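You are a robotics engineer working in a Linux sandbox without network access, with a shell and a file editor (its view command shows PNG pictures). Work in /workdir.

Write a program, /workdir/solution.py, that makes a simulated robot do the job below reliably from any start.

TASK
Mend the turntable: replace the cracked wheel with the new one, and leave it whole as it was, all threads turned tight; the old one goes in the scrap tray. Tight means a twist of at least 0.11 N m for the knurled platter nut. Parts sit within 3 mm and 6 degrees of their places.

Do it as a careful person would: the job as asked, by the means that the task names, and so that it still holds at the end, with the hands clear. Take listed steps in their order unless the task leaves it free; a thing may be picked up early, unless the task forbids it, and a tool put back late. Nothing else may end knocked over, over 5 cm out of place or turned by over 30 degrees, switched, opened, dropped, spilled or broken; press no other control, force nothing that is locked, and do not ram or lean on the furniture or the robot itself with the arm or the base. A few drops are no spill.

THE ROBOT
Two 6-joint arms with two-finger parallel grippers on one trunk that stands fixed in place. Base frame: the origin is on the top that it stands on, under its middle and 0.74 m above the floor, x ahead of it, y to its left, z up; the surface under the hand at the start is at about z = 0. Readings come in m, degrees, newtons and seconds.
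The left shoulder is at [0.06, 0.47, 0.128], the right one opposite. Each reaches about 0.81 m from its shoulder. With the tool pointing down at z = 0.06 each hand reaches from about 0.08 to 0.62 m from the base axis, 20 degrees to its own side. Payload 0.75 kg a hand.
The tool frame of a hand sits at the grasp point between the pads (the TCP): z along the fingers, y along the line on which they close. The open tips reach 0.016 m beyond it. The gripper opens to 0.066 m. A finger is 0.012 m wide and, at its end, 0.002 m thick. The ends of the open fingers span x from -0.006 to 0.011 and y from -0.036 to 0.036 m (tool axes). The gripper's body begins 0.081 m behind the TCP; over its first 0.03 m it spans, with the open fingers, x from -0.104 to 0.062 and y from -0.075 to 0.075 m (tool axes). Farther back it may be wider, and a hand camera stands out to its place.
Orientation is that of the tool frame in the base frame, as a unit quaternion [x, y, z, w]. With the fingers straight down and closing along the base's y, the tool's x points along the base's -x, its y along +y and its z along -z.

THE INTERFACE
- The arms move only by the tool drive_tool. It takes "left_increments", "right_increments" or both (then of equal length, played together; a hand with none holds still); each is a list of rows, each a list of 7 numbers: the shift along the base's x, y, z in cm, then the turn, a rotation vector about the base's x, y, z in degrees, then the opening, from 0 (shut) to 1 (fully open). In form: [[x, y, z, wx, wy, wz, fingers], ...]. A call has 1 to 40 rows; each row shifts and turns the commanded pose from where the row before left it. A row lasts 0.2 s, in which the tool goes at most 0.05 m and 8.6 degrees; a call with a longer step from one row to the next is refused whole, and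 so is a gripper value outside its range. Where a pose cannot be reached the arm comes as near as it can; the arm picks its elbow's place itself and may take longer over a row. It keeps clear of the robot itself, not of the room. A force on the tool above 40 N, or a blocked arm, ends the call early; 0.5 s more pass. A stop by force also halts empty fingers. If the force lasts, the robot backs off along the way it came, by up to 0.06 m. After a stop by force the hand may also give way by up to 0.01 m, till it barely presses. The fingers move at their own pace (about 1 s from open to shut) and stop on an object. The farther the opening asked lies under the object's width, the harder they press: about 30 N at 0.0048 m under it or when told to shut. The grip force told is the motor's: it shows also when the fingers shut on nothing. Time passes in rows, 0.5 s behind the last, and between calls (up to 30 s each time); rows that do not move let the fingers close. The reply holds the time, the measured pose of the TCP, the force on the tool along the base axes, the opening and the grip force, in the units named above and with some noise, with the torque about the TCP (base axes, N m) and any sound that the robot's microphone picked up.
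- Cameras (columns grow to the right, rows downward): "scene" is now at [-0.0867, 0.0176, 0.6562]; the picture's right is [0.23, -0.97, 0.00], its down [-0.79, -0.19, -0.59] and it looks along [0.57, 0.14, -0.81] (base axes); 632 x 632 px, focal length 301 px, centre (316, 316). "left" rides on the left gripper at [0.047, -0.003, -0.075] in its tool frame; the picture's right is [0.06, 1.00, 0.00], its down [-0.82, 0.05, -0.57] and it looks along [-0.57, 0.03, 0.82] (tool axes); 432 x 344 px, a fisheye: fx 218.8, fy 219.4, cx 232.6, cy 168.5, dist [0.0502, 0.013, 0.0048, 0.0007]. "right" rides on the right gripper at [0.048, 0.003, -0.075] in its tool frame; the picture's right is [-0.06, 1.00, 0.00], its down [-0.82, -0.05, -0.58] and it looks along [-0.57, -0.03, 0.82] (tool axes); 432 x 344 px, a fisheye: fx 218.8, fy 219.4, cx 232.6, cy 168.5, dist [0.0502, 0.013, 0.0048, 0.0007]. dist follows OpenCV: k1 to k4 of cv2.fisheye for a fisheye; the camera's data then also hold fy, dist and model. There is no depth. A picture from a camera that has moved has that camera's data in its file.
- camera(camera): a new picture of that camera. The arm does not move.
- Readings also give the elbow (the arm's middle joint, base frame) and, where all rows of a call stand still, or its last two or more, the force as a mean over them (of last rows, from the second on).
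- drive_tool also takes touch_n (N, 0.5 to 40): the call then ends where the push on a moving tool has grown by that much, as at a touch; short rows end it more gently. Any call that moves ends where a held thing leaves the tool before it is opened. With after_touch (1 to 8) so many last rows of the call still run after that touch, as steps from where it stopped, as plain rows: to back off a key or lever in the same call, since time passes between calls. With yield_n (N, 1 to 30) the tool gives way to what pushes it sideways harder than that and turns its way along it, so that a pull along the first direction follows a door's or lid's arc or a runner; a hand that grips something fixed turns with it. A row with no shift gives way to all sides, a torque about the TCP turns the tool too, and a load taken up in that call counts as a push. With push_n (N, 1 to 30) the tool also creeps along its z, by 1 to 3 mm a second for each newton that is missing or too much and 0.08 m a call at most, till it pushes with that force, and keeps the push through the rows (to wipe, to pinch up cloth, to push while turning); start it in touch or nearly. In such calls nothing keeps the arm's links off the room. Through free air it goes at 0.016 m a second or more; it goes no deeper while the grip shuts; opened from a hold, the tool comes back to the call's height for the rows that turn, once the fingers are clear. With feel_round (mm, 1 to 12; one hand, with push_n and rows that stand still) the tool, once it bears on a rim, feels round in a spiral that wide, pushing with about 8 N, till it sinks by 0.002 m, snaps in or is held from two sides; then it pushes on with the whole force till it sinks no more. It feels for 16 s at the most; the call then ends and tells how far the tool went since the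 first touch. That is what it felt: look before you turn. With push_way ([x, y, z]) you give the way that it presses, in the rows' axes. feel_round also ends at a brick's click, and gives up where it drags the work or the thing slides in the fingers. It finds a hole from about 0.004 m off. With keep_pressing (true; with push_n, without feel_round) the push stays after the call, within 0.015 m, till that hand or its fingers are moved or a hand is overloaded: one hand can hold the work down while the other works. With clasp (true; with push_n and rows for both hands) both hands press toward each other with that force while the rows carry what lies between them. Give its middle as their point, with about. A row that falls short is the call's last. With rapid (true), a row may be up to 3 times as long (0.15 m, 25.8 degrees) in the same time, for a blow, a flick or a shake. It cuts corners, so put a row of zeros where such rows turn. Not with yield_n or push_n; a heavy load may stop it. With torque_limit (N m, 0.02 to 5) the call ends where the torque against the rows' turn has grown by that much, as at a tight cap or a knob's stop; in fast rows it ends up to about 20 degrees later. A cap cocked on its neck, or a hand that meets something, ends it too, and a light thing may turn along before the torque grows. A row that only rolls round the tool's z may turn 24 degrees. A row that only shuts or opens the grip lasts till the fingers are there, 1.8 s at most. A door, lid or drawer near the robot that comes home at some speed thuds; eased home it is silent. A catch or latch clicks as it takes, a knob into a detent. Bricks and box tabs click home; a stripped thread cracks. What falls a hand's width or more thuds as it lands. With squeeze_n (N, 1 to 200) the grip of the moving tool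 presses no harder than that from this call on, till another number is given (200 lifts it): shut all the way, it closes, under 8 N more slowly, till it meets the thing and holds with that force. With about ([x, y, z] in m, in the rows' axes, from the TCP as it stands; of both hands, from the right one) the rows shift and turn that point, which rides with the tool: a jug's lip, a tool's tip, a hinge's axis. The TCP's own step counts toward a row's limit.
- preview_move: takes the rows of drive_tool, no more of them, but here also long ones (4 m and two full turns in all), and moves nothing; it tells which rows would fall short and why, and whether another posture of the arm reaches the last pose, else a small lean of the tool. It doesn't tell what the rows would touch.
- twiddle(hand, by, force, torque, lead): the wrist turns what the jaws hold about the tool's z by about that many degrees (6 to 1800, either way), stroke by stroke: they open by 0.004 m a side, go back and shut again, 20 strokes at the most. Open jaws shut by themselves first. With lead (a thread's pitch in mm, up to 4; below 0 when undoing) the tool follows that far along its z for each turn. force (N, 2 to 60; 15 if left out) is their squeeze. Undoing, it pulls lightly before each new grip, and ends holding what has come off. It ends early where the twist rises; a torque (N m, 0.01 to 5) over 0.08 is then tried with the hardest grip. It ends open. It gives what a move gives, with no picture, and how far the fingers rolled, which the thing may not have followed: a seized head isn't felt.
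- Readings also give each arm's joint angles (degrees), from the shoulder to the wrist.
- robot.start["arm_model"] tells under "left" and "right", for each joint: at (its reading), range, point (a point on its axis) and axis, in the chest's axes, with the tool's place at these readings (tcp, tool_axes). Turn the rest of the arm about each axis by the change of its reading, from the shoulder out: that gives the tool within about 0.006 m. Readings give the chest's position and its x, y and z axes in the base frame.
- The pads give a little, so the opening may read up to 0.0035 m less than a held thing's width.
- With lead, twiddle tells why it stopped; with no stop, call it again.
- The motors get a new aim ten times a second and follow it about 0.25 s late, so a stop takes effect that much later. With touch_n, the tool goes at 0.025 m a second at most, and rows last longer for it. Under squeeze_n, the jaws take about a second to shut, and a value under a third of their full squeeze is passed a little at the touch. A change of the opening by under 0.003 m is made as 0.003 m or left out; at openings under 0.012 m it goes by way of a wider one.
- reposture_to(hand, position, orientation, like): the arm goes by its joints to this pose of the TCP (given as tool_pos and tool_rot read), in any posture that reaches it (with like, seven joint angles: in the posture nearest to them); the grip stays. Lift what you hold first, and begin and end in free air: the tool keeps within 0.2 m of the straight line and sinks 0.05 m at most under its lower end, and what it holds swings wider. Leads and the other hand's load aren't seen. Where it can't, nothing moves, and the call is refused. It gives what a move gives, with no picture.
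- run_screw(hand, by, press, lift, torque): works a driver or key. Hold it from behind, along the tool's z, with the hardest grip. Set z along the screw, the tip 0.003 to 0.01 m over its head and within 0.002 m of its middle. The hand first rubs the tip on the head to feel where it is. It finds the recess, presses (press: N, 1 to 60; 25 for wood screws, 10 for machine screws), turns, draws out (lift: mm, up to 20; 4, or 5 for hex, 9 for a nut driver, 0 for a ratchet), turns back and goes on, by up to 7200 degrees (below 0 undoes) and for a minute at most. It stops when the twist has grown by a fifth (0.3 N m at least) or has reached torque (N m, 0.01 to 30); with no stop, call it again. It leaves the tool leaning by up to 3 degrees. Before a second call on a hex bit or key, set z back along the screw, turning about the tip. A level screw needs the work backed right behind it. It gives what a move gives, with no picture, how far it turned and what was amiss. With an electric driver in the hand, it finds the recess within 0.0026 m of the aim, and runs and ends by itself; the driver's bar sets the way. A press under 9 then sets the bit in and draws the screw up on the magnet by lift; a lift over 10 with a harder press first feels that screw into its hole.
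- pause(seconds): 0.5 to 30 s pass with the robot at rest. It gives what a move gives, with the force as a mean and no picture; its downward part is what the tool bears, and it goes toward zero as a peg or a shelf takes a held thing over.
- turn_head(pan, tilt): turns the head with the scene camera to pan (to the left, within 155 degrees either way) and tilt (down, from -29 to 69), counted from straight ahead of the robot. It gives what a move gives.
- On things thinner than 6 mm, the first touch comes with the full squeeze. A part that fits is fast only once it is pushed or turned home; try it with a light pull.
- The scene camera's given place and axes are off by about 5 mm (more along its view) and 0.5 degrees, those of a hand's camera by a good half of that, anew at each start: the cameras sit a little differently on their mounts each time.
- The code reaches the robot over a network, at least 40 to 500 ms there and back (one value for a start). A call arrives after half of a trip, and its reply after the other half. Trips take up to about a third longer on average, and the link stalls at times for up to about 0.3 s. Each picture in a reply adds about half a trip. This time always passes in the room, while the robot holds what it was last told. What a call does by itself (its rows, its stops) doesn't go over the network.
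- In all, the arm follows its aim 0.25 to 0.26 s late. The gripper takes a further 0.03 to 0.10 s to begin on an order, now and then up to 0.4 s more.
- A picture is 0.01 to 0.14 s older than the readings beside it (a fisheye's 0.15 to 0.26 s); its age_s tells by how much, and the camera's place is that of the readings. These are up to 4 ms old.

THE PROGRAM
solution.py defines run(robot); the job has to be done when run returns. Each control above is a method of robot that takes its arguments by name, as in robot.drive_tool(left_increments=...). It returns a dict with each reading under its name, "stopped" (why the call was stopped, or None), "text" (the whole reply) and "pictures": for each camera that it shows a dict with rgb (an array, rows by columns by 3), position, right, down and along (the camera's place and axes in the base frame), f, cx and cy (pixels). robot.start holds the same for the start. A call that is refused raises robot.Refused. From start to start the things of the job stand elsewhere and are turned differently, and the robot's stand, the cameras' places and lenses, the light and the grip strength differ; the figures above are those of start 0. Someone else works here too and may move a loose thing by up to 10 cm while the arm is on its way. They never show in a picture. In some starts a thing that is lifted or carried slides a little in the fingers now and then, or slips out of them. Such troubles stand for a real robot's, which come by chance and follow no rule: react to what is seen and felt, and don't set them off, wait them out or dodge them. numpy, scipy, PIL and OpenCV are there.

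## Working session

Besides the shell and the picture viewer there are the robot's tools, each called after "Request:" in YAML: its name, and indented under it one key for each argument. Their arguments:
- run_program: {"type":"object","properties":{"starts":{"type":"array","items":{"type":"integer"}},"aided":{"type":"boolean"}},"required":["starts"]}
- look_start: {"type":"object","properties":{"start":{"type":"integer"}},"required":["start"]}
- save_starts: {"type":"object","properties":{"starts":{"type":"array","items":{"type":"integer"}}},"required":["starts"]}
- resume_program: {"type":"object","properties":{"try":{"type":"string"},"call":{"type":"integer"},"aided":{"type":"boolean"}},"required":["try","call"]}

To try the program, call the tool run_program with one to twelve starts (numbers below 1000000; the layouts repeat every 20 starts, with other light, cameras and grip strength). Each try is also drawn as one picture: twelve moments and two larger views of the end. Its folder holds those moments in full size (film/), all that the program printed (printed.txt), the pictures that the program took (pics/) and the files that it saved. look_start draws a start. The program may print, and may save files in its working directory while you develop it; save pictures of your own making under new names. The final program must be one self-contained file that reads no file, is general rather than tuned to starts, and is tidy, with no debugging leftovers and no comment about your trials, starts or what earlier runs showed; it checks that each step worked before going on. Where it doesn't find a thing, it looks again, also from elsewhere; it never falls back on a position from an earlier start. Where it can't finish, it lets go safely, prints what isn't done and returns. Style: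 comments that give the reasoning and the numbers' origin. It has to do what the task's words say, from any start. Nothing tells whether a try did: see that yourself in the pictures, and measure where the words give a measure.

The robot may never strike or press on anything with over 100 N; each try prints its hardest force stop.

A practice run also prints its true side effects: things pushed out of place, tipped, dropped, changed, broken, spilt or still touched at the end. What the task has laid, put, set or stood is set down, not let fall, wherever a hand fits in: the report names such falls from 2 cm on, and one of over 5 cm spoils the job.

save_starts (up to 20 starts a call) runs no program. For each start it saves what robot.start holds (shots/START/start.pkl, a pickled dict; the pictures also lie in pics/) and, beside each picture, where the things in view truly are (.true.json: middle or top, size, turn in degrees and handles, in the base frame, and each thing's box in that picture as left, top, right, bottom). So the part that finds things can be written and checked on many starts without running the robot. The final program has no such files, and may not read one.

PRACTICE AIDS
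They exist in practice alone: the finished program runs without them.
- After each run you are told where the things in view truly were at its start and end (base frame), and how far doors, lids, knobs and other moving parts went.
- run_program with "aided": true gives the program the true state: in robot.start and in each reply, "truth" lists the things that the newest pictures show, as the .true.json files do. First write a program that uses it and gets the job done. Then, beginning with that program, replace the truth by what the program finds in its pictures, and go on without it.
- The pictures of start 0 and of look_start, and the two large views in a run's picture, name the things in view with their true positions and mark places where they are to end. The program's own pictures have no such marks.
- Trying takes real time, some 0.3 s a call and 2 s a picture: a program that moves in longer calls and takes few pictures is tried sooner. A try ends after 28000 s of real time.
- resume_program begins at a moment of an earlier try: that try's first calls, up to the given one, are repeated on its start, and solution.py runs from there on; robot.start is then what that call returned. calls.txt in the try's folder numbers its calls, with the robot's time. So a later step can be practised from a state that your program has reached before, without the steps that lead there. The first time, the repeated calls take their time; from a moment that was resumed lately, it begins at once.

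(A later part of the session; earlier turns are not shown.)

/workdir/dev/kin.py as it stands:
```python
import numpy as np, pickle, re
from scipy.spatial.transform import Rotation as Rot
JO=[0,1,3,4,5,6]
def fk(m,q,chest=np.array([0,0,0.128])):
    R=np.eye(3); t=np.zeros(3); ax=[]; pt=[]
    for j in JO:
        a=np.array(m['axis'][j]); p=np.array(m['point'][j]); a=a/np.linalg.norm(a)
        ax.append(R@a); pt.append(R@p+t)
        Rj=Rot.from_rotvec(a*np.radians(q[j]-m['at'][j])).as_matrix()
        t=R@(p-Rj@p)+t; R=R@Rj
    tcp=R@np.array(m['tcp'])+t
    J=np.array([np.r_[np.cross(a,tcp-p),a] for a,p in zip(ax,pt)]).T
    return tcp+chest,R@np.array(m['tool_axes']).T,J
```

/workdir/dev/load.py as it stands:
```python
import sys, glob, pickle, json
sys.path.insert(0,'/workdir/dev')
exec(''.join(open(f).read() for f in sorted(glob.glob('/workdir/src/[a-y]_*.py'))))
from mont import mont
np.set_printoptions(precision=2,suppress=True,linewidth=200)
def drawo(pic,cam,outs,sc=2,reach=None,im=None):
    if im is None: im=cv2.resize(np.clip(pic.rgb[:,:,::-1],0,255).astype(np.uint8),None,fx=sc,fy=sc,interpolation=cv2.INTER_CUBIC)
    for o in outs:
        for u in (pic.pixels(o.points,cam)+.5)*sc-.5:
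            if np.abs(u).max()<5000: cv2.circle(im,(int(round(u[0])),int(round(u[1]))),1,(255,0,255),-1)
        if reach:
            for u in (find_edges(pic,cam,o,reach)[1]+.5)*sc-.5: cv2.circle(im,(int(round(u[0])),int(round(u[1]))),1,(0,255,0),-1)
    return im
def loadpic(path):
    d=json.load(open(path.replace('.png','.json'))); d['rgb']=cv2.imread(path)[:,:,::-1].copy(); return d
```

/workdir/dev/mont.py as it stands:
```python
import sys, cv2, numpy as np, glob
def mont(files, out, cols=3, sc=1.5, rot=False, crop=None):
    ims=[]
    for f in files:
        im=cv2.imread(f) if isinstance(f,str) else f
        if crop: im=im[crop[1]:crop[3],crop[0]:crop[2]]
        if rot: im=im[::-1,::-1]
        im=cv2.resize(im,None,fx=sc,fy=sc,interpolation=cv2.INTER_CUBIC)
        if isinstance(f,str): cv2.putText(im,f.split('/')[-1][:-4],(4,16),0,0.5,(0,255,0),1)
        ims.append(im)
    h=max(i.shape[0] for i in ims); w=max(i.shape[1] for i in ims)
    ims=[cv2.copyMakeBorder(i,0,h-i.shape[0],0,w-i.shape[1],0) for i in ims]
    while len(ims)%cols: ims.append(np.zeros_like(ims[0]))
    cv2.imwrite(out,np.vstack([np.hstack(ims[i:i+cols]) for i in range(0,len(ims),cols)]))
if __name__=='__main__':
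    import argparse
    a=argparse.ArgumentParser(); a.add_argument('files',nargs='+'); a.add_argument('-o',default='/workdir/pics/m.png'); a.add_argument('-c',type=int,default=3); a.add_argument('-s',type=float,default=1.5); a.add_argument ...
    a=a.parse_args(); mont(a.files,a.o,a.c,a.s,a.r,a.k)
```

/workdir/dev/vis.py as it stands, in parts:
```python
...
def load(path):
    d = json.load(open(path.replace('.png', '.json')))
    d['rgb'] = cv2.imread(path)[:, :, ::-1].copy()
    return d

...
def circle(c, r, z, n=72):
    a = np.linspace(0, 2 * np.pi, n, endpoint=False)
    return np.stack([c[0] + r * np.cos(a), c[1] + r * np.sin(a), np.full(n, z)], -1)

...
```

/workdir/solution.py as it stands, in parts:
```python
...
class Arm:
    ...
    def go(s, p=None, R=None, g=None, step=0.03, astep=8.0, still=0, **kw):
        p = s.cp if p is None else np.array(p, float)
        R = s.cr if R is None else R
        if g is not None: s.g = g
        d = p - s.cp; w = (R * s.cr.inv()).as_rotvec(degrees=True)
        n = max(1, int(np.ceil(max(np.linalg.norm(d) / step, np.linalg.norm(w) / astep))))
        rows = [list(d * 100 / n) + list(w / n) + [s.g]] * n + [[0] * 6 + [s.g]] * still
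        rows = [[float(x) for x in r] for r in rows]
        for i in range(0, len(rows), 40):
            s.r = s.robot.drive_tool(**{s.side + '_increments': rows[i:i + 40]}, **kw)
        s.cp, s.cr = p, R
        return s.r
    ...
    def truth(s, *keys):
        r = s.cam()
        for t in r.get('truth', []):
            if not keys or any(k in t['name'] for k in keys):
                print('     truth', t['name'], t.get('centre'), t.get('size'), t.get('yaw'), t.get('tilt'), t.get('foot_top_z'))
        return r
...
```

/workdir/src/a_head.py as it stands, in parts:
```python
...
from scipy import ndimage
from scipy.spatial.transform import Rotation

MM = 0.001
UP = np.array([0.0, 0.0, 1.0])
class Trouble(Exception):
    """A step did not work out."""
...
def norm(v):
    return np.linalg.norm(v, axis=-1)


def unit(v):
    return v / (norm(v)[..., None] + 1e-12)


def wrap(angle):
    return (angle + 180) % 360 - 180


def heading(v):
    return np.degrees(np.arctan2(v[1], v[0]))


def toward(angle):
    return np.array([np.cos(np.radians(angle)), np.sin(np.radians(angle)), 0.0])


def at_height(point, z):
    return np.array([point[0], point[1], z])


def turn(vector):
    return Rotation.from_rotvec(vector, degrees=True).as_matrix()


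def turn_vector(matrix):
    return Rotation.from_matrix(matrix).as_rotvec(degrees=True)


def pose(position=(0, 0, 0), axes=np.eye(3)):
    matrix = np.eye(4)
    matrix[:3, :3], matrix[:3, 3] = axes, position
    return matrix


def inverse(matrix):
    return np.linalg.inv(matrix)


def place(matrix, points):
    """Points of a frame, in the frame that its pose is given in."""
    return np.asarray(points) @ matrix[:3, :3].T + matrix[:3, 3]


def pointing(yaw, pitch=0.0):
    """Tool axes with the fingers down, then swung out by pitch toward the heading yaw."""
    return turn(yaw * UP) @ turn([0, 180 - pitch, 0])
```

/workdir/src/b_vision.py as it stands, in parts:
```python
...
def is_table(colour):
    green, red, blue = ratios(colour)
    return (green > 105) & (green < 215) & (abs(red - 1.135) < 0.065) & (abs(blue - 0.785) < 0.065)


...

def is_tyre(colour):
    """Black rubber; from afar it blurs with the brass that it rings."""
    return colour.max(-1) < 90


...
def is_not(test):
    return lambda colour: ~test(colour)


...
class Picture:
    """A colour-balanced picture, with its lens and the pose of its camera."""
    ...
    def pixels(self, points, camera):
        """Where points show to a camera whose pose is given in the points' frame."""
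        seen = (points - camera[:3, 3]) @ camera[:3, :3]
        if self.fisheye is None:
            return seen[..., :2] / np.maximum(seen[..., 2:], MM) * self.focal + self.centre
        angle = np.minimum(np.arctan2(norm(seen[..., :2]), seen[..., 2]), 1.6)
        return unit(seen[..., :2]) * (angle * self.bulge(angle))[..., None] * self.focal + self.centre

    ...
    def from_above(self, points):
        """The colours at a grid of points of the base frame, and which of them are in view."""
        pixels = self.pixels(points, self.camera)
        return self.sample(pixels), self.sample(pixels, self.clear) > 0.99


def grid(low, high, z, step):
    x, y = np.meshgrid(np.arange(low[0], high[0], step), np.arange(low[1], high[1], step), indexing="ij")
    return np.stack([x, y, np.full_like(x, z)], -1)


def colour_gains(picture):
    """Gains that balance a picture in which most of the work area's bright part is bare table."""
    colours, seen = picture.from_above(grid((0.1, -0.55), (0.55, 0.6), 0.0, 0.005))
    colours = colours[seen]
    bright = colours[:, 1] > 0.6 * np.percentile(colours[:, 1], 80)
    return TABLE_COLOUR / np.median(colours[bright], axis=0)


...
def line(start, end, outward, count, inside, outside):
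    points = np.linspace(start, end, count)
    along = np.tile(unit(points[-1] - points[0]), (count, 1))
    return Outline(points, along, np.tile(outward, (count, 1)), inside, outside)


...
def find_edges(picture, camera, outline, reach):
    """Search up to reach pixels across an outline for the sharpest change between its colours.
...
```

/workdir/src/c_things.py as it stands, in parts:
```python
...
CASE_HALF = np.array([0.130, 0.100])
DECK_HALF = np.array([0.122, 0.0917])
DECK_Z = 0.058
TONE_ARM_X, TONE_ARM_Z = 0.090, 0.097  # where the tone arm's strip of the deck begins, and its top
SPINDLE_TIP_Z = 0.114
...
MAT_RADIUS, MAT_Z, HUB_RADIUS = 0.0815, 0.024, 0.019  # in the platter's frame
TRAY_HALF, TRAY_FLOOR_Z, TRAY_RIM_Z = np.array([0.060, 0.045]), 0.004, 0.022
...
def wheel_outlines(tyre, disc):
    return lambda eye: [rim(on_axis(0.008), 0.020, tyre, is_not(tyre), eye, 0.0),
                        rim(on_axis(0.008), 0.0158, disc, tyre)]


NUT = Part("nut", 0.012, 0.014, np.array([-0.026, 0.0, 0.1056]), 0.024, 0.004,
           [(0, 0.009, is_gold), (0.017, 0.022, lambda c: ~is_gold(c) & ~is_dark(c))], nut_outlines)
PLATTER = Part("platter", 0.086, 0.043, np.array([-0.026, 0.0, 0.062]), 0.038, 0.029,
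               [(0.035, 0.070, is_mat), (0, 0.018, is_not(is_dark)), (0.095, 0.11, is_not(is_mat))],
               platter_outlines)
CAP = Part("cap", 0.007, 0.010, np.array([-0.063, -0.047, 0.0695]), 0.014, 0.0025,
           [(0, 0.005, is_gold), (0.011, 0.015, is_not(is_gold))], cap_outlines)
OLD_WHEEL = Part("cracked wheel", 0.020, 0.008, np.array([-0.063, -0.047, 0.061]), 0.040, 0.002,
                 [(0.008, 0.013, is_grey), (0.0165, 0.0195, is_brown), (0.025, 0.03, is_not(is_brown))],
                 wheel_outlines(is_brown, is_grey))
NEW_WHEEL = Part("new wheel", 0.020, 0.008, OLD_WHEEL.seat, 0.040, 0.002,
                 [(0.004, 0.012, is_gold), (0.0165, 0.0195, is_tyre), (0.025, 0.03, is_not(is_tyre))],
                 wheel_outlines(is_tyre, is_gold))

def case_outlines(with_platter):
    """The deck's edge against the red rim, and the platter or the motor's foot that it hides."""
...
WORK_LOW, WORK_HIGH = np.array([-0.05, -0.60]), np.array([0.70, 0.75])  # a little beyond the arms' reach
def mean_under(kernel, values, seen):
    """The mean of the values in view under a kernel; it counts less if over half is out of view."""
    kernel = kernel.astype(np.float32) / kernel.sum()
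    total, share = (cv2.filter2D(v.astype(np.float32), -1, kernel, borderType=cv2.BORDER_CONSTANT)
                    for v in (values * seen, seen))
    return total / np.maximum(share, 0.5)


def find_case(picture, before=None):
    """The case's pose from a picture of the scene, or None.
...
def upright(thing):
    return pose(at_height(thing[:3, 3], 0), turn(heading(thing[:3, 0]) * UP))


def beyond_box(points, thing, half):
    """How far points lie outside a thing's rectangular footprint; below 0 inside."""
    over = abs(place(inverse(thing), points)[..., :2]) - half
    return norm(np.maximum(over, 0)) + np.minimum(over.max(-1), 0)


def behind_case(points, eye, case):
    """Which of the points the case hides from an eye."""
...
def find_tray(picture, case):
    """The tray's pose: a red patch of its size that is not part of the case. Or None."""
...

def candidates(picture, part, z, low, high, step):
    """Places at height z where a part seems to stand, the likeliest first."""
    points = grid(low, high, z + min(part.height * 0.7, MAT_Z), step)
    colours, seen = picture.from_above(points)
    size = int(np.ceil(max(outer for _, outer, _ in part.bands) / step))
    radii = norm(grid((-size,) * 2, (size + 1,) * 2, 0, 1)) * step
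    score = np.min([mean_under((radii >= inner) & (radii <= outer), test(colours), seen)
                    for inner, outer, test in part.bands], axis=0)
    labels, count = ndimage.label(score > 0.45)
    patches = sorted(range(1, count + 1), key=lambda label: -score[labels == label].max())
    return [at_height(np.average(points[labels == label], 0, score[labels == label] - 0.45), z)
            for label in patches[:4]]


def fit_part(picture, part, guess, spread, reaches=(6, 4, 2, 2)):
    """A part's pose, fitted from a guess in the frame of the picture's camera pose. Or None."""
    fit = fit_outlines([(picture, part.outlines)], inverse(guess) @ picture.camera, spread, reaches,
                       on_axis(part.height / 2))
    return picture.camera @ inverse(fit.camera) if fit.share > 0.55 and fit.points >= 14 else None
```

View /workdir/pics/m.png

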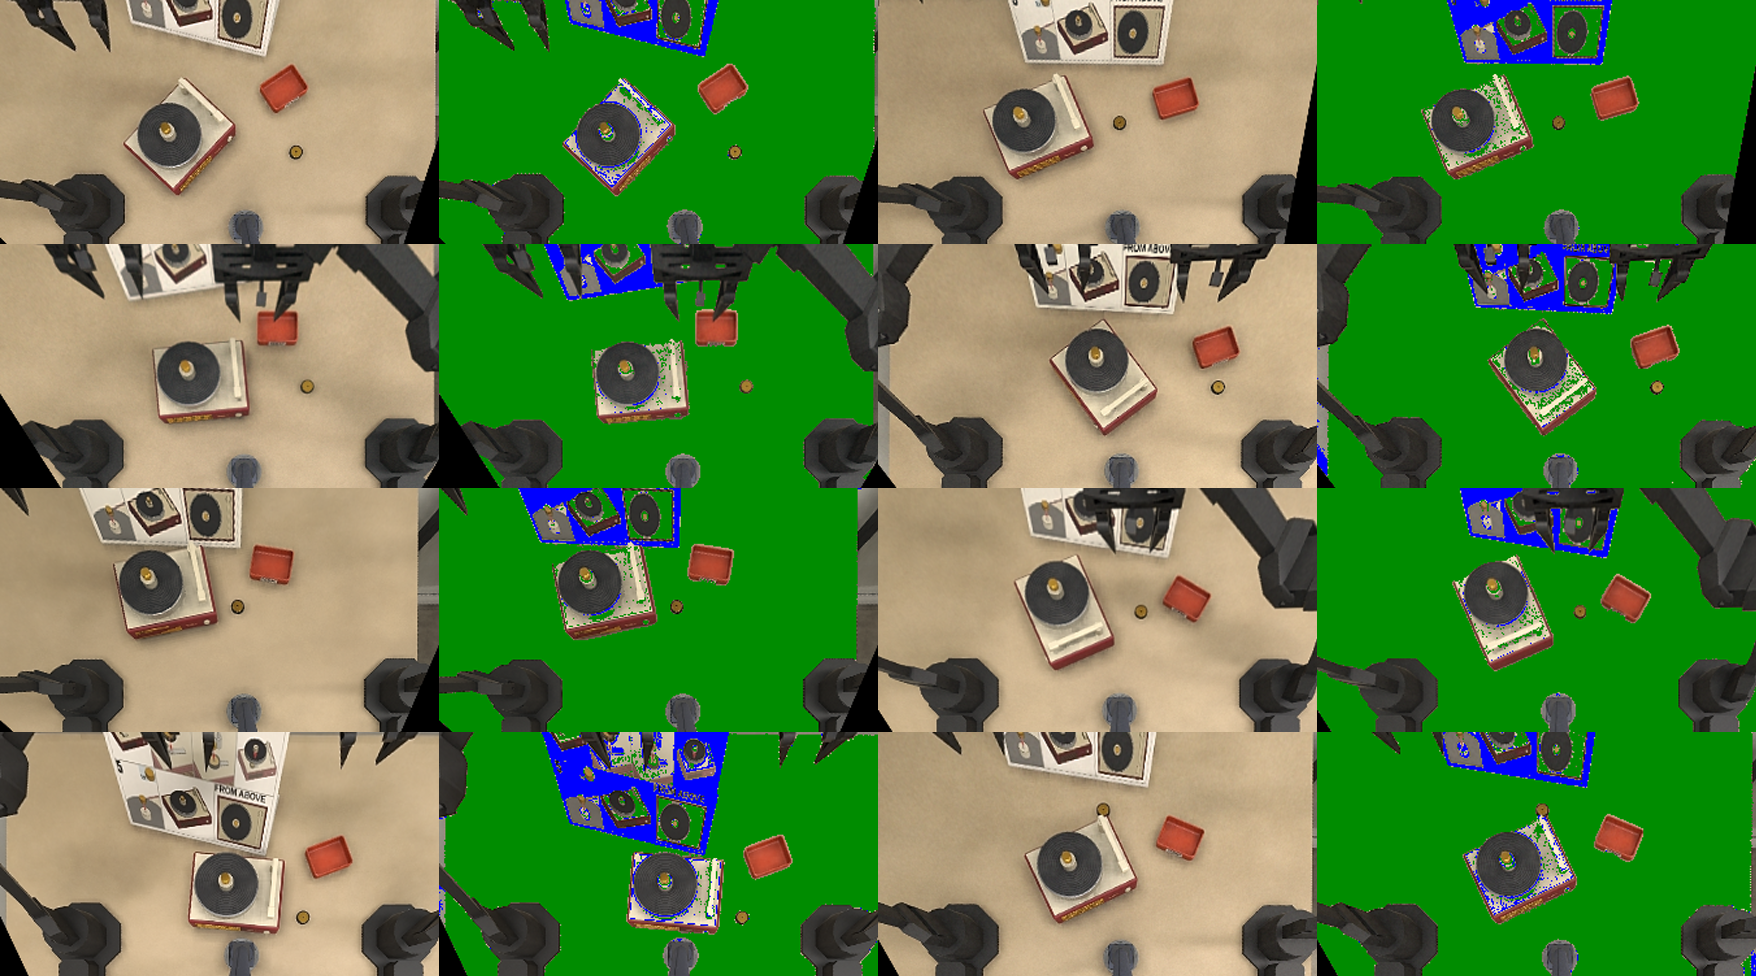

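```bash
cd /workdir && cat > /tmp/a.py <<'E'
exec(open('/workdir/dev/load.py').read())
ims=[]
for i in range(20):
    s=pickle.load(open(f'shots/{i}/start.pkl','rb')); d=s['pictures']['scene']
    T={t['name']:t for t in json.load(open(f'shots/{i}/pics/000_scene.true.json'))['things']}
    p=Picture(d,colour_gains(Picture(d))); w=np.array(T['new wheel']['centre'])
    pts=grid(w[:2]-.05,w[:2]+.05,0.0056,0.002); col,seen=p.from_above(pts)
    radii=norm(grid((-15,)*2,(16,)*2,0,1))*.002
    sc=np.array([mean_under((radii>=a)&(radii<=b),t(col),seen) for a,b,t in NEW_WHEEL.bands]); k=np.unravel_index(sc.min(0).argmax(),sc.shape[1:])
    print(i,sc[:,k[0],k[1]],col[k[0]+4,k[1]],col[k[0]+9,k[1]],col[k[0]-9,k[1]],col[k[0],k[1]+9])
    ims.append(np.clip(col[::-1,::-1,::-1],0,255).astype(np.uint8))
mont(ims,'pics/m.png',10,3)
E
python3 /tmp/a.py
```

```text
0 [0.99 0.88 1.  ] [157.78 121.09  39.95] [33.61 15.92  2.43] [69.4  51.28 23.03] [30.32 20.23  2.84]
1 [1.  0.6 1. ] [161.48 123.9   47.9 ] [124.48  96.46  45.48] [61.59 47.53 24.5 ] [68.62 54.06 28.62]
2 [1.   0.89 1.  ] [163.31 124.94  43.5 ] [87.14 66.5  28.47] [41.66 34.79 19.52] [55.26 42.97 20.01]
3 [1.   0.99 1.  ] [159.51 120.57  43.55] [81.29 61.16 30.32] [59.03 47.68 30.62] [42.04 28.42  6.12]
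4 [1.   0.89 1.  ] [135.84 102.05  37.62] [92.39 68.04 34.08] [42.95 33.05 16.77] [60.49 47.77 24.54]
5 [1.   0.64 1.  ] [166.58 130.45  49.37] [142.73 111.76  58.35] [56.58 47.22 27.78] [58.65 49.62 32.58]
6 [1.   0.93 1.  ] [172.56 134.9   51.09] [42.63 23.96  9.15] [54.75 45.13 28.63] [35.03 26.15  7.79]
7 [1.   0.68 1.  ] [166.07 127.63  46.44] [92.1  71.79 33.68] [59.92 47.91 24.97] [67.15 53.64 28.97]
8 [1.   0.92 1.  ] [167.92 130.88  49.27] [45.39 32.01 19.2 ] [59.26 46.6  23.08] [49.57 39.12 18.5 ]
9 [0.99 0.93 1.  ] [134.69 100.05  39.83] [78.39 57.55 23.  ] [38.57 29.86 14.94] [55.22 44.09 25.91]
10 [1.   0.62 1.  ] [169.09 130.95  52.97] [120.92  93.79  46.86] [63.23 48.5  29.87] [79.45 59.72 27.05]
11 [1.   0.51 1.  ] [151.02 114.33  42.13] [119.78  91.53  39.26] [61.56 44.73 19.62] [70.95 52.04 23.25]
12 [1.   0.56 1.  ] [164.65 127.51  46.28] [96.37 76.51 43.08] [78.04 62.18 32.22] [68.69 55.1  27.02]
13 [1.   0.64 1.  ] [145.97 108.96  41.6 ] [94.3  70.44 32.28] [52.76 37.51 12.07] [100.42  81.9   55.12]
14 [1.   0.65 1.  ] [189.47 148.71  64.9 ] [121.53  93.41  40.47] [48.04 30.73  6.09] [45.73 30.62  9.37]
15 [1.   0.43 1.  ] [132.42  98.63  38.27] [110.56  86.56  46.73] [60.04 43.16 17.59] [105.81  85.9   56.48]
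16 [1.   0.88 1.  ] [161.73 121.48  43.77] [56.59 35.56  2.48] [35.84 20.81  2.1 ] [51.32 36.9  14.09]
17 [1.   0.42 1.  ] [132.52  98.6   33.9 ] [123.03  94.07  45.3 ] [81.84 60.19 28.8 ] [103.97  80.88  46.82]
18 [0.99 0.69 0.99] [143.62 106.88  39.01] [99.99 74.63 36.67] [121.64 100.21  67.32] [67.76 47.45 21.29]
19 [1.   0.67 1.  ] [169.7  130.41  46.91] [109.59  82.11  32.9 ] [49.56 35.64 10.78] [44.56 31.12 11.3 ]
```

View /workdir/pics/m.png

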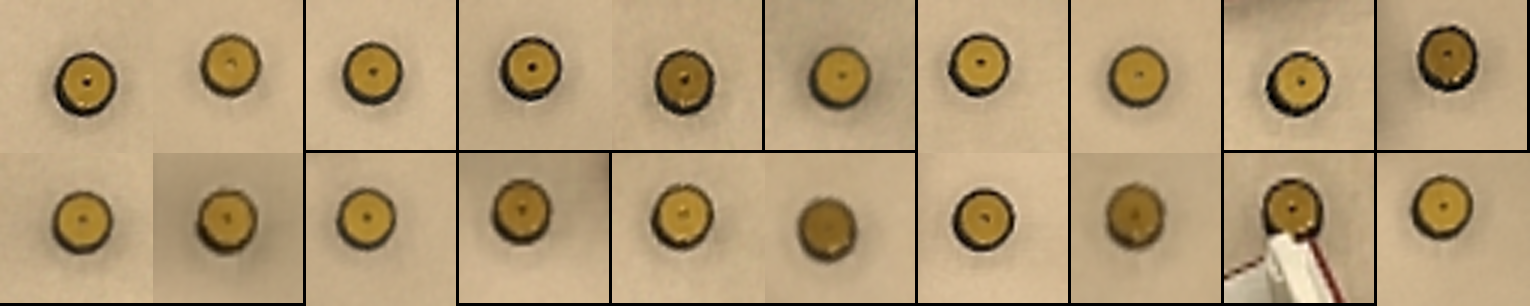

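```bash
cd /workdir && cat > /tmp/a.py <<'E'
exec(open('/workdir/dev/load.py').read())
from kin import fk
m=pickle.load(open('shots/0/start.pkl','rb'))['arm_model']['left']; print(m['axis'],m['range'])
for f in sorted(glob.glob('runs/007_*/log.pkl')):
    D=pickle.load(open(f,'rb')); L=[e for e in D['log'] if e['side']=='left']; X=[];Y=[];tags=[]
    for e in L:
        r=e['r']
        if r['stopped']: break
        J=fk(D['model']['left'],r['left_joint angles'])[2]
        d=np.r_[e['cp']-r['left_tool_pos'],(Rotation.from_quat(e['cr'])*Rotation.from_quat(r['left_tool_rot']).inv()).as_rotvec()]
        X.append(np.linalg.solve(J,d)); Y.append(-J.T@np.r_[r['left_force'],r['left_torque']]); tags.append(e['tag'])
    X=np.array(X);Y=np.array(Y)
    print(f,'K',np.array([np.polyfit(X[:,j],Y[:,j],1)[0] for j in range(6)]),'corr',np.array([np.corrcoef(X[:,j],Y[:,j])[0,1] for j in range(6)]))
    if '24' in f:
        for t,x,y in zip(tags,X,Y): print(t,np.degrees(x),y)
E
python3 /tmp/a.py
```

```text
[[0.0, 0.0, -1.0], [0.5129, 0.8585, 0.0], [0.0, 0.0, 0.0], [0.5129, 0.8585, 0.0], [-0.8576, 0.5124, -0.0449], [0.5128, 0.8585, 0.0009], [0.012, -0.0082, 0.9999]] [[-175.0, 175.0], [-104.0, 70.0], [0.0, 0.0], [2.0, 178.0], [-175.0, 175.0], [-105.0, 126.0], [-175.0, 175.0]]
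runs/007_start20/log.pkl K [ 21.37 144.83 103.63  12.17  42.24   5.  ] corr [0.36 0.81 0.55 0.29 0.5  0.57]
runs/007_start24/log.pkl K [  3.66 104.79 118.62  16.53  16.96   1.43] corr [0.06 0.76 0.7  0.44 0.23 0.26]
case [ 0.22  0.48 -0.   -0.43 -0.31 -0.17] [-0.06  0.42  0.48  0.07 -0.12 -0.01]
case [ 0.27  0.51  0.06 -0.44 -0.41  0.31] [-0.28  0.6   1.   -0.15  0.15 -0.03]
case [-0.44 -0.07 -0.1   0.61 -0.7  -0.43] [ 0.49  0.15 -0.7   0.29 -0.37  0.01]
case [ 0.07 -0.16 -0.29 -0.24  0.17 -0.29] [-0.32  0.21  1.5  -0.13  0.71 -0.  ]
case [ 0.3  -0.07  0.17 -0.63 -0.91  0.8 ] [ 0.12  0.26  1.71 -0.02  0.83 -0.05]
case [ 0.31 -0.25  0.02 -0.33 -0.27  0.48] [ 0.09  0.09  1.55  0.03  0.8  -0.03]
case [ 0.29  0.55 -1.39 -0.28  0.45  0.42] [-0.17 -0.31 -1.6  -0.1  -0.69 -0.03]
j+1 [ 0.22  0.57 -0.01 -0.11  0.13  0.32] [0.22 0.52 0.56 0.24 0.17 0.01]
j+1 [ 0.4   0.56 -0.05 -0.14  0.2   0.43] [0.2  0.9  0.91 0.22 0.14 0.01]
j+1 [ 0.27  0.44  0.01 -0.01  0.12  0.31] [0.08 0.64 0.71 0.13 0.13 0.02]
j+1 [ 0.22  0.49 -0.11 -0.06  0.22  0.31] [-0.41  0.53  0.51 -0.21 -0.02  0.01]
j-1 [ 0.07 -0.83 -0.5  -0.44 -0.41 -0.15] [-0.27 -1.14 -0.99 -0.28 -0.02 -0.05]
j-1 [ 0.16 -0.76 -0.7  -0.48 -0.28  0.43] [ 0.12 -1.04 -0.56 -0.06  0.17 -0.05]
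j-1 [ 0.19 -0.62 -0.76 -0.32 -0.06  0.49] [ 0.01 -0.58 -0.08 -0.04  0.21 -0.02]
j-1 [ 0.14 -0.59 -0.81 -0.41 -0.03  0.43] [ 0.08 -1.09 -0.4  -0.02  0.29 -0.02]
j+s [ 0.41 -0.31 -0.53 -0.16  0.16  0.69] [ 0.17 -0.49 -0.13  0.2   0.41  0.01]
j+s [ 0.38 -0.05 -0.29 -0.16  0.15  0.21] [-0.04  0.02 -0.11  0.07  0.1  -0.  ]
j+s [ 0.38  0.2  -0.18  0.04  0.43  0.22] [0.26 0.3  1.33 0.23 0.79 0.01]
j+s [ 0.32  0.39 -0.03  0.07  0.31  0.25] [0.28 0.6  0.56 0.31 0.16 0.04]
j+s [ 0.29  0.57 -0.08  0.08  0.05  0.27] [-0.29  0.5   0.37 -0.18  0.08  0.02]
j+s [ 0.36  0.73 -0.16 -0.01  0.22  0.41] [0.   0.43 0.34 0.09 0.1  0.04]
j+s [ 0.28  0.74 -0.15  0.09  0.03  0.37] [0.2  0.88 0.88 0.19 0.15 0.01]
j+s [ 0.54  0.44  0.09 -0.19 -0.06  0.28] [0.15 0.78 0.78 0.23 0.14 0.05]
j+s [ 0.53  0.41  0.17 -0.02 -0.08  0.19] [0.11 0.64 0.69 0.11 0.15 0.01]
j+s [ 0.35  0.46 -0.03  0.03  0.15  0.11] [-0.03  0.37  0.48  0.01  0.21  0.04]
j-s [ 0.05  0.19 -0.31 -0.12 -0.1  -0.1 ] [ 0.15  0.29  0.12 -0.05 -0.01 -0.03]
j-s [ 0.16 -0.02 -0.57 -0.45 -0.08 -0.12] [-0.07 -0.3   0.01 -0.15  0.07 -0.04]
j-s [-0.02 -0.33 -0.7  -0.31 -0.18  0.12] [-0.   -0.61 -0.25 -0.09  0.06 -0.01]
j-s [-0.07 -0.46 -0.69 -0.35 -0.39 -0.14] [-0.03 -1.33 -0.9  -0.12  0.21 -0.04]
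j-s [ 0.19 -0.69 -0.52 -0.52 -0.48  0.09] [-0.05 -0.89 -0.2  -0.12  0.32 -0.03]
j-s [-0.01 -0.59 -0.72 -0.23 -0.48 -0.14] [-0.17 -1.09 -0.58 -0.19  0.19 -0.02]
j-s [ 0.1  -0.72 -0.58 -0.39 -0.53 -0.1 ] [ 0.35 -1.02 -0.55  0.17  0.12 -0.  ]
j-s [ 0.06 -0.52 -0.73 -0.39 -0.19  0.32] [-0.07 -0.96 -0.46 -0.15  0.15  0.  ]
j-s [ 0.26 -0.72 -0.55 -0.54 -0.46  0.48] [ 0.13 -1.02 -0.75 -0.01  0.1  -0.05]
j-s [ 0.02 -0.79 -0.63 -0.33 -0.26  0.24] [-0.15 -1.16 -0.77 -0.19  0.05 -0.03]
wait [ 0.02 -0.79 -0.63 -0.33 -0.26  0.24] [ 0.02 -1.07 -0.64 -0.1   0.11 -0.03]
fing [ 0.38  0.72 -0.99 -0.44 -0.1   0.5 ] [ 0.22 -0.54 -2.08  0.07 -1.03  0.01]
low [ 0.43  1.08 -0.59 -0.45 -0.17  0.77] [ 0.26  0.61  0.51  0.16 -0.06  0.03]
press [ 0.45  0.75 -0.51 -0.46  0.09  0.8 ] [0.17 1.28 1.18 0.11 0.04 0.04]
press [ 0.33  0.8  -0.57 -0.33  0.21  0.49] [-0.31  0.71  0.89 -0.1   0.08  0.06]
press [ 0.4   0.6  -0.34 -0.46 -0.06  0.65] [0.22 0.97 0.9  0.15 0.01 0.03]
press [ 0.3   0.57 -0.29 -0.47 -0.07  0.67] [-0.26  1.    0.63 -0.09 -0.18  0.02]
press [ 0.22  0.58 -0.27 -0.33  0.01  0.51] [ 0.02  0.81  0.26  0.03 -0.3  -0.  ]
press [ 0.24  0.95 -0.13 -0.33 -0.49  0.52] [-0.09  4.71  3.21 -0.05 -0.26 -0.  ]
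press [ 0.25  1.52  0.   -0.33 -1.07  0.53] [ 0.04  7.08  2.81  0.06 -1.6   0.02]
runs/007_start26/log.pkl K [  6.98 116.29 126.     6.88  60.79   1.41] corr [0.15 0.83 0.65 0.32 0.56 0.4 ]
runs/007_start31/log.pkl K [ 23.97 102.02 193.04  -2.43  51.23   1.46] corr [ 0.4   0.77  0.64 -0.12  0.37  0.49]
```

```bash
cd /workdir && python3 - <<'E'
p='/workdir/src/b_vision.py'; s=open(p).read()
s=s.replace('''def is_tyre(colour):
    """Black rubber; from afar it blurs with the brass that it rings."""
    return colour.max(-1) < 90
''','''def is_dim(colour):
    """The black tyre from afar, where it blurs with the brass and the table beside it."""
    return colour[..., 1] < 108
''')
open(p,'w').write(s)
p='/workdir/src/c_things.py'; s=open(p).read()
s=s.replace('''(0.0165, 0.0195, is_tyre), (0.025, 0.03, is_not(is_tyre))],
                 wheel_outlines(is_tyre, is_gold))''','''(0.0165, 0.0195, is_dim), (0.025, 0.03, is_pale)],
                 wheel_outlines(is_dark, is_gold))''')
s=s.replace('''def candidates(picture, part, z, low, high, step):
    """Places at height z where a part seems to stand, the likeliest first."""''','''def candidates(picture, part, z, low, high, step):
    """Places at height z where a part seems to stand, each with its score from 0.45 to 1."""''')
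s=s.replace('''    patches = sorted(range(1, count + 1), key=lambda label: -score[labels == label].max())
    return [at_height(np.average(points[labels == label], 0, score[labels == label] - 0.45), z)
            for label in patches[:4]]
''','''    patches = (labels == label for label in range(1, count + 1))
    return [(at_height(np.average(points[patch], 0, score[patch] - 0.45), z), score[patch].max())
            for patch in patches]
''')
open(p,'w').write(s)
p='/workdir/src/a_head.py'; s=open(p).read()
s=s.replace("from scipy.spatial","from scipy.optimize import nnls\nfrom scipy.spatial")
open(p,'w').write(s)
E
cat > src/d_arm.py <<'E'

# ---------------------------------------------------------------------------------------- the arms

FULL_OPENING = 0.066
TIPS = 0.016  # how far the fingertips reach beyond the tool's point

# One finger's outline as the hand's camera sees it, in tool axes with y counted from the pad: the
# pad's edge, the tip and the back. Each has its two ends, the way out and a number of points.
FINGER_EDGES = [((-0.0040, 0.0005, 0.011), (-0.0241, 0.0060, -0.043), (0, -1, 0), 30),
                ((-0.0014, 0.0, 0.016), (0.0051, 0.0, 0.016), (0, 0, 1), 5),
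                ((0.0084, 0.0037, 0.012), (0.0151, 0.0190, -0.023), (1, 0, 0), 20)]
FINGER_COVER = MM * np.array([(-32, 8, -60), (-24, 6, -43), (-3, 0, 16), (8, 0, 16), (8, 2, 16),
                              (15, 19, -23), (24, 24, -28), (26, 60, -40), (0, 90, -70)])


def on_fingers(points, width):
    """A finger's points on both fingers at an opening."""
    return [(np.asarray(points) + [0, width / 2, 0]) * [1, side, 1] for side in (1, -1)]


def finger_outlines(width):
    outlines = [line(*ends, way, count, is_dark, is_not(is_dark))
                for start, end, outward, count in FINGER_EDGES
                for ends, way in zip(on_fingers([start, end], width), on_fingers(outward, 0))]
    return lambda eye: outlines


class Chain:
    """An arm's six joints, from the model that the robot gives."""

    JOINTS = [0, 1, 3, 4, 5, 6]  # the model's third joint is fixed

    def __init__(self, model, chest):
        self.rest = np.array(model["at"])[self.JOINTS]
        self.points = np.array(model["point"])[self.JOINTS] + chest
        self.axes = unit(np.array(model["axis"])[self.JOINTS])
        tool_axes = Rotation.from_matrix(np.transpose(model["tool_axes"])).as_matrix()
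        self.tool = pose(np.array(model["tcp"]) + chest, tool_axes)

    def forward(self, angles):
        """The tool's pose, and its shift and turn for a degree of each joint."""
        links = [np.eye(4)]
        for point, spin in zip(self.points, turn(self.axes * (angles - self.rest)[:, None])):
            links.append(links[-1] @ pose(point - spin @ point, spin))
        tool = links[-1] @ self.tool
        axes = np.array([link[:3, :3] @ axis for link, axis in zip(links, self.axes)])
        levers = tool[:3, 3] - [place(link, point) for link, point in zip(links, self.points)]
        return tool, np.hstack([np.radians(np.cross(axes, levers)), axes]).T

    def solve(self, target, angles):
        """The joint angles near the given ones that put the tool at a pose."""
        for _ in range(30):
            tool, rates = self.forward(angles)
            step = np.linalg.solve(rates, difference(target, tool))
            angles = angles + step / max(1, abs(step).max() / 15)
            if abs(step).max() < 0.02:
                return angles
        raise Trouble("a pose is out of the arm's reach")


def difference(target, tool):
    """The shift and the turn, about the base's axes, from one pose to another."""
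    return np.r_[target[:3, 3] - tool[:3, 3], turn_vector(target[:3, :3] @ tool[:3, :3].T)]


class Hand:
    """One arm with its gripper and camera.

    Its joints stick, and their gears have play. Both are taken up by ending every approach with
    each joint turning the same way; a pose then repeats within a millimetre.
    """

    FRICTION = np.array([0.15, 0.65, 0.33, 0.25, 0.22, 0.1])  # how far each joint trails its aim
    STIFFNESS = np.array([2.6, 3.5, 3.5, 0.9, 0.9, 0.06])  # N m for a degree
    # The ways that shoulder, elbow and wrist turn as the tool sinks; the two joints that swing it
    # sideways work against each other.
    INWARD = np.array([1, 1, 1, -1, -1, 1])
    LEAD = 1.8  # degrees of run-up, more than the gears' play
    STRETCH = 0.585  # shoulder to wrist, with the elbow still bent by 30 degrees
    WRIST = 0.200  # wrist to tool

    def __init__(self, robot, side):
        self.robot, self.side = robot, side
        self.chain = Chain(robot.start["arm_model"][side], np.array(robot.start["chest position"]))
        self.shoulder = self.chain.points[1]
        # True joint angles less the readings: about a degree at shoulder and elbow, more at the wrist.
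        self.offsets = np.zeros(6)
        self.doubt = np.diag(np.square([0.01, 0.5, 0.5, 2.5, 2.0, 0.01]))
        self.rise = 0.0  # the error in height that the offsets left at the last look
        self.way = self.INWARD.copy()
        self.opening, self.lean = 1.0, 0.0
        self.gains = self.mount = None
        self.held = self.hold = None  # the part in the fingers, and its pose in the tool's frame
        self.read(robot.start)
        self.goal = self.angles - self.way * self.FRICTION
        self.yaw = heading(-self.tool[:3, 0])

    def read(self, reply):
        self.reply = reply
        self.width = reply[self.side + "_grip_width"]
        self.force = np.array(reply[self.side + "_force"])
        self.torque = np.array(reply[self.side + "_torque"])
        self.as_read = pose(reply[self.side + "_tool_pos"],
                            Rotation.from_quat(reply[self.side + "_tool_rot"]).as_matrix())
        # The tool's pose is read more finely than the joint angles are.
        self.angles = self.chain.solve(self.as_read, np.array(reply[self.side + "_joint angles"])[Chain.JOINTS])

    def tool_at(self, angles):
        return pose(self.rise * UP) @ self.chain.forward(angles + self.offsets)[0]

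    def angles_for(self, tool, near):
        return self.chain.solve(pose(-self.rise * UP) @ tool, near + self.offsets) - self.offsets

    @property
    def tool(self):
        """Where the tool truly is, as far as that is known."""
        return self.tool_at(self.angles)

    @property
    def position(self):
        return self.tool[:3, 3]

    def azimuth(self, position):
        return heading(position - self.shoulder)

    def lean_for(self, position):
        """How far the fingers must swing out, away from the shoulder, to reach a position."""
        out = position - self.shoulder
        for lean in np.arange(0, 60, 0.25):
            back = self.WRIST * np.array([np.sin(np.radians(lean)), -np.cos(np.radians(lean))])
            if norm([norm(out[:2]), out[2]] - back) <= self.STRETCH:
                return lean
        return 90.0

    def stance(self, position, yaw, lean=0.0):
        swing = max(lean, self.lean_for(position)) * np.cross(toward(self.azimuth(position)), UP)
        return pose(position, turn(swing) @ pointing(yaw))

    # ---- seeing

    def calibrate(self):
        """Find the camera's true place on the hand from the outlines of the fingers."""
        views = []
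        for width in (0.026, 0.046, FULL_OPENING):
            self.open(width)
            data = self.robot.camera(camera=self.side)["pictures"][self.side]
            self.gains = colour_gains(Picture(data))
            views.append((Picture(data, self.gains), finger_outlines(self.width)))
        given = inverse(self.as_read) @ views[-1][0].camera
        fit = fit_outlines(views, given, (0.003,) * 3 + (0.4,) * 3, (28, 14, 8, 4, 2, 2), given[:3, 3])
        if fit.share < 0.5:
            raise Trouble(f"the {self.side} camera does not show the fingers clearly")
        self.mount = fit.camera

    def look(self):
        picture = Picture(self.robot.camera(camera=self.side)["pictures"][self.side], self.gains)
        picture.camera = self.tool @ self.mount
        for corners in on_fingers(FINGER_COVER, self.width):
            border = np.linspace(corners, np.roll(corners, -1, axis=0), 6, axis=1).reshape(-1, 3)
            border = [np.round(picture.pixels(border, self.mount)).astype(np.int32)]
            cv2.fillPoly(picture.clear, border, 0)
            cv2.polylines(picture.clear, border, True, 0, 3)
        return picture

    def learn(self, seen):
        """Correct the joint offsets by the tool's height and tilt as seen against a level thing.

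        It is a Kalman step; gear play leaves 2 mm and 0.3 degrees that offsets cannot explain.
        """
        tool, rates = self.chain.forward(self.angles + self.offsets)
        tilt = np.degrees(np.cross(tool[:3, :3] @ seen[2, :3], UP))
        miss, rates = np.r_[seen[2, 3] - tool[2, 3], tilt[:2]], rates[2:5]
        self.doubt = self.doubt + np.diag(np.square([0, 0.03, 0.03, 0.15, 0.15, 0]))
        noise = np.diag(np.square([0.002, 0.3, 0.3]))
        gain = self.doubt @ rates.T @ np.linalg.inv(rates @ self.doubt @ rates.T + noise)
        self.offsets = self.offsets + gain @ miss
        self.doubt = self.doubt - gain @ rates @ self.doubt
        self.rise += seen[2, 3] - self.position[2]

    # ---- moving

    def call(self, control, **arguments):
        self.read(getattr(self.robot, control)(**arguments))
        stopped = self.reply["stopped"]
        if stopped or control != "drive_tool":
            # The robot has then put its aim where the arm is.
            self.goal = self.angles - self.way * self.FRICTION
        return stopped

    def drive(self, path, still=1, touching=False, **options):
        """Run through joint angles, one row each, aiming ahead of each joint by its friction.

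        In free air what the arm falls short by is sag, and is forgotten. When touching, it is the
        strain that presses, and the next move starts by taking it off.
        """
        aim = self.chain.forward(self.goal + self.way * self.FRICTION)[0]
        rows = []
        for angles in path:
            ahead = (angles - self.goal) * self.way
            self.way = np.where(ahead < -0.25, -self.way, self.way)
            self.goal = np.where((ahead > 0) | (ahead < -0.25), angles, self.goal)
            before, aim = aim, self.chain.forward(self.goal + self.way * self.FRICTION)[0]
            step = difference(aim, before)
            count = int(max(norm(step[:3]) / 0.048, norm(step[3:]) / 8.4)) + 1
            rows += [list(step / count * [100, 100, 100, 1, 1, 1])] * count
        stopped = self.play(rows + [[0.0] * 6] * still, **options)
        if stopped:
            raise Stopped(stopped)
        if not touching:
            self.goal = self.angles

    def play(self, rows, **options):
        for first in range(0, len(rows), 40):
            batch = [[float(v) for v in row] + [self.opening] for row in rows[first:first + 40]]
            stopped = self.call("drive_tool", **{self.side + "_increments": batch}, **options)
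            if stopped:
                return stopped
        return None

    def path(self, *stops, speed=0.15):
        """Joint angles along straight lines through stops of position, yaw and lean, eased at each."""
        angles, path = self.goal, []
        here = self.tool_at(angles)[:3, 3]
        roll, lean = wrap(self.yaw - self.azimuth(here)), self.lean
        for position, self.yaw, self.lean in stops:
            # The wrist's roll is counted from the arm's own heading, so it never passes its end stops.
            new_roll = wrap(self.yaw - self.azimuth(position))
            swing = abs(new_roll - roll) + abs(self.lean - lean) + abs(wrap(self.azimuth(position) - self.azimuth(here)))
            count = int(1.5 * max(norm(position - here) / (0.2 * speed), swing / 8)) + 2
            for t in np.linspace(0, 1, count + 1)[1:]:
                t = t * t * (3 - 2 * t)
                point = here + t * (position - here)
                yaw = self.azimuth(point) + roll + t * (new_roll - roll)
                angles = self.angles_for(self.stance(point, yaw, lean + t * (self.lean - lean)), angles)
                path.append(angles)
            here, roll, lean = position, new_roll, self.lean
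        return path

    def move(self, position, speed=0.15):
        self.drive(self.path((position, self.yaw, self.lean), speed=speed))

    def arrive(self, position, yaw, lean=0.0, by_way_of=(), speed=0.15):
        """Go to a pose by a run-up from about 2 cm above it, which takes up friction and play."""
        path = self.path(*by_way_of, (position + 0.02 * UP, yaw, lean), speed=speed)
        angles = self.angles_for(self.stance(position, yaw, lean), path[-1])
        # It stops a little short, so that what is left can be done without turning a joint back.
        self.drive(path + [angles - self.INWARD * short for short in (self.LEAD + 0.4, 1.3, 0.7, 0.4)])
        self.creep(position)

    def step_toward(self, position, start):
        """The joint angles that come nearest to a position without turning any joint back."""
        wanted = self.angles_for(self.stance(position, self.yaw, self.lean), start) - start
        # A millimetre sideways counts as much as 2 mm of height, 2.5 degrees of tilt or 10 of yaw.
        rates = self.chain.forward(start)[1] * np.array([1000, 1000, 500, 0.4, 0.4, 0.1])[:, None]
        return start + self.INWARD * nnls(rates * self.INWARD, rates @ wanted)[0]

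    def creep(self, position, within=0.0012, speed=0.03):
        """Make the last small or downward way to a position, by the readings."""
        for _ in range(6):
            miss = position - self.position
            if norm(miss[:2]) < within and miss[2] > -0.001:
                return
            count = int(norm(miss) / (0.2 * speed)) + 1
            self.drive(np.linspace(self.goal, self.step_toward(position, self.goal), count + 1)[1:])

    def feel(self, position, short=0.003, step=0.003):
        """Go up or down to a position in steps, till the arm falls short by so much: 5 to 10 N.

        Returns whether something held it back.
        """
        start = self.position
        sense = np.sign(position[2] - start[2])
        for z in np.linspace(start[2], position[2], int(abs(position[2] - start[2]) / step) + 2)[1:]:
            if sense < 0:
                angles = self.step_toward(at_height(position, z), self.goal)
            else:
                angles = self.angles_for(self.stance(at_height(position, z), self.yaw, self.lean), self.goal)
            self.drive(np.linspace(self.goal, angles, 3)[1:], still=0, touching=True)
            if sense * (z - self.position[2]) > short:
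                return True
        return False

    def push(self, force):
        """Add a force to what the tool presses with, each joint giving its share of the torque."""
        torques = np.degrees(self.chain.forward(self.angles)[1][:3]).T @ force
        self.drive(np.linspace(self.goal, self.goal + torques / self.STIFFNESS, 4)[1:], still=2, touching=True)

    def relax(self):
        self.drive([self.angles], still=0)

    def open(self, width):
        self.opening = float(min(width / FULL_OPENING, 1.0))
        self.play([[0.0] * 6])


class Stopped(Trouble):
    """The robot ended a move early."""

E
cat > src/e_job.py <<'E'

# ----------------------------------------------------------------------------------------- the job

MAP_STEP = 0.005
# The hand's bulk from the robot's description, in tool axes: the camera, the corners of the rail,
# and the box on the far side.
HAND_BODY = MM * np.array([(62, 0, -68), (30, 75, -81), (30, -75, -81), (-30, 75, -81), (-30, -75, -81),
                           (-104, 25, -90), (-104, -25, -90)])
FINGER_FLANK = MM * np.array([(-3, 2, 16), (8, 2, 16), (15, 19, -23), (-17, 19, -23), (24, 40, -50), (-26, 40, -50)])
# The same as a body of revolution: radius, and height above the fingertips.
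HAND_PROFILE = [(0.045, 0.0), (0.065, 0.035), (0.085, 0.065), (0.12, 0.082)]
ROOM = 0.016  # the fingers open by this much more than a part is wide


class Job:
    def __init__(self, robot):
        self.robot = robot
        self.left, self.right = Hand(robot, "left"), Hand(robot, "right")
        self.gains = self.case = self.tray = self.bare = self.tall = None
        self.seated = {"nut", "platter", "cap", "cracked wheel"}
        self.loose = {}  # where the parts stand that are neither seated nor held
        self.seats = {}  # where each part was seen to sit, in the case's frame

    # ---- the surroundings

    def overview(self):
        data = self.robot.camera(camera="scene")["pictures"]["scene"]
        if self.gains is None:
            self.gains = colour_gains(Picture(data))
        return Picture(data, self.gains)

    def survey(self):
        """With the arms out of the way, find the case, the tray, the bare table and what stands tall."""
        for hand in (self.left, self.right):
            self.withdraw(hand)
        picture = self.overview()
        self.case = find_case(picture, self.case)
        if self.case is None:
            raise Trouble("the turntable is not in sight")
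        self.tray = find_tray(picture, self.case)
        points = grid(WORK_LOW, WORK_HIGH, 0.0, MAP_STEP)
        colours, seen = picture.from_above(points)
        taken = ndimage.binary_opening(~(is_table(colours) & seen), np.ones((2, 2)))
        hidden = behind_case(points, picture.camera[:3, 3], self.case)
        self.bare = ndimage.distance_transform_edt(~np.pad(taken | hidden, 1, constant_values=True))[1:-1, 1:-1] * MAP_STEP
        # Whatever else is wider than a wheel is the leaflet, the robot or the table's end.
        tall = ndimage.binary_closing(taken & ~hidden, iterations=2)
        if self.tray is not None:
            tall &= beyond_box(points, self.tray, TRAY_HALF) > 0.03
        self.tall = ndimage.distance_transform_edt(~ndimage.binary_opening(tall, np.ones((11, 11)))) * MAP_STEP
        return picture

    def on_map(self, values, points):
        cells = (points[..., :2] - WORK_LOW) / MAP_STEP
        return ndimage.map_coordinates(values, np.moveaxis(cells, -1, 0), order=1, mode="nearest")

    def obstacles(self, points, but=None):
        """For each low thing on the table, the points' level distance from it and its top's height."""
        spindle = norm((points - place(self.case, PLATTER.seat))[..., :2])
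        strip = (CASE_HALF[0] - 0.015 - TONE_ARM_X) / 2
        tone_arm = self.case @ pose([TONE_ARM_X + strip, 0, 0])
        things = [(beyond_box(points, self.case, CASE_HALF), DECK_Z),
                  (beyond_box(points, tone_arm, [strip, DECK_HALF[1]]), TONE_ARM_Z),
                  (spindle - 0.005, SPINDLE_TIP_Z)]
        if self.tray is not None:
            things.append((beyond_box(points, self.tray, TRAY_HALF), TRAY_RIM_Z))
        for part in (NUT, PLATTER, CAP, OLD_WHEEL, NEW_WHEEL):
            spot = self.spot(part)
            if spot is not None and part is not but:
                away = norm((points - spot)[..., :2])
                things.append((away - part.width / 2, spot[2] + part.height))
                things.append((away - part.radius, spot[2] + min(part.height, MAT_Z)))
        return things

    def spot(self, part):
        return place(self.case, part.seat) if part.name in self.seated else self.loose.get(part.name)

    def free_spot(self, part, hands, near):
        """A bare place for a part, in upright reach of the hands and with room for them."""
        points = grid(WORK_LOW, WORK_HIGH, 0.0, MAP_STEP)
        room = np.minimum(self.bare + 0.02, self.tall - 0.03)
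        for distance, _ in self.obstacles(points, but=part):
            room = np.minimum(room, distance)
        cost = norm((points - near)[..., :2]) + 10 * np.maximum(max(part.radius + 0.04, 0.08) - room, 0)
        for hand in hands:
            reach = norm((points - hand.shoulder)[..., :2])
            cost += 10 * np.maximum(np.maximum(reach - 0.555, 0.24 - reach), 0)
        return points.reshape(-1, 3)[cost.argmin()]

    def best_yaw(self, hand, part, position):
        """The yaw that leaves the hand most room round a part, with the wrist rolled least."""
        bulk = np.concatenate([HAND_BODY] + on_fingers(FINGER_FLANK, part.width + ROOM))
        lean = hand.lean_for(position)

        def merit(roll):
            points = place(hand.stance(position, hand.azimuth(position) + roll), bulk)
            gaps = [np.maximum(distance, points[:, 2] - top) for distance, top in self.obstacles(points, but=part)
                    if top > position[2] - TIPS]
            # The leaflet leans back by about a third of its height.
            gap = np.min(gaps + [self.on_map(self.tall, points) + points[:, 2] / 3 - 0.01])
            uneven = part.width * np.sin(np.radians(lean)) * abs(np.sin(np.radians(roll)))
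            return min(gap, 0.02) - 2 * uneven - abs(roll) * 2e-5

        return hand.azimuth(position) + max(range(-150, 151, 10), key=merit)

    # ---- moving about

    def travel(self, hand, position, yaw, lean=0.0):
        """Go to a pose, passing 2 cm over whatever lies on the way."""
        here = hand.position
        speed = 0.10 if hand.held else 0.18
        if norm((position - here)[:2]) < 0.02 and abs(wrap(yaw - hand.yaw)) < 10:
            return hand.arrive(position, yaw, lean, speed=speed)
        profile = HAND_PROFILE + ([(hand.held.radius + 0.02, -hand.held.tips)] if hand.held else [])
        tops = [top - above for distance, top in self.obstacles(np.linspace(here, position, 60))
                for radius, above in profile if distance.min() < radius]
        z = max(max(tops, default=0.0) + TIPS + 0.02, position[2] + 0.02)
        stops = [(at_height(here, z), hand.yaw, hand.lean)] if here[2] < z - 0.003 else []
        if z > position[2] + 0.025:
            stops.append((at_height(position, z), yaw, lean))
        return hand.arrive(position, yaw, lean, stops, speed)

    def withdraw(self, hand):
        """Lift a hand and take it to the side, ahead of its shoulder."""
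        rest = hand.shoulder + [0.25, 0.0, 0.12]
        if norm(hand.position - rest) > 0.02:
            lift = [(at_height(hand.position, 0.18), hand.yaw, hand.lean)] if hand.position[2] < 0.17 else []
            hand.drive(hand.path(*lift, (rest, 0.0, 0.0), speed=0.2))

    # ---- looking

    def see_case(self, hand):
        """Look at the case, and put both its pose and the hand's right. Returns the picture."""
        picture = hand.look()
        camera = inverse(self.case) @ picture.camera
        fit = fit_outlines([(picture, case_outlines("platter" in self.seated))], camera,
                           (0.01,) * 3 + (3,) * 3, (32, 20, 12, 7, 4, 2), camera[:3, 3])
        if fit.points < 60:
            raise Trouble("the turntable is not where it was")
        seen = fit.camera @ inverse(hand.mount)
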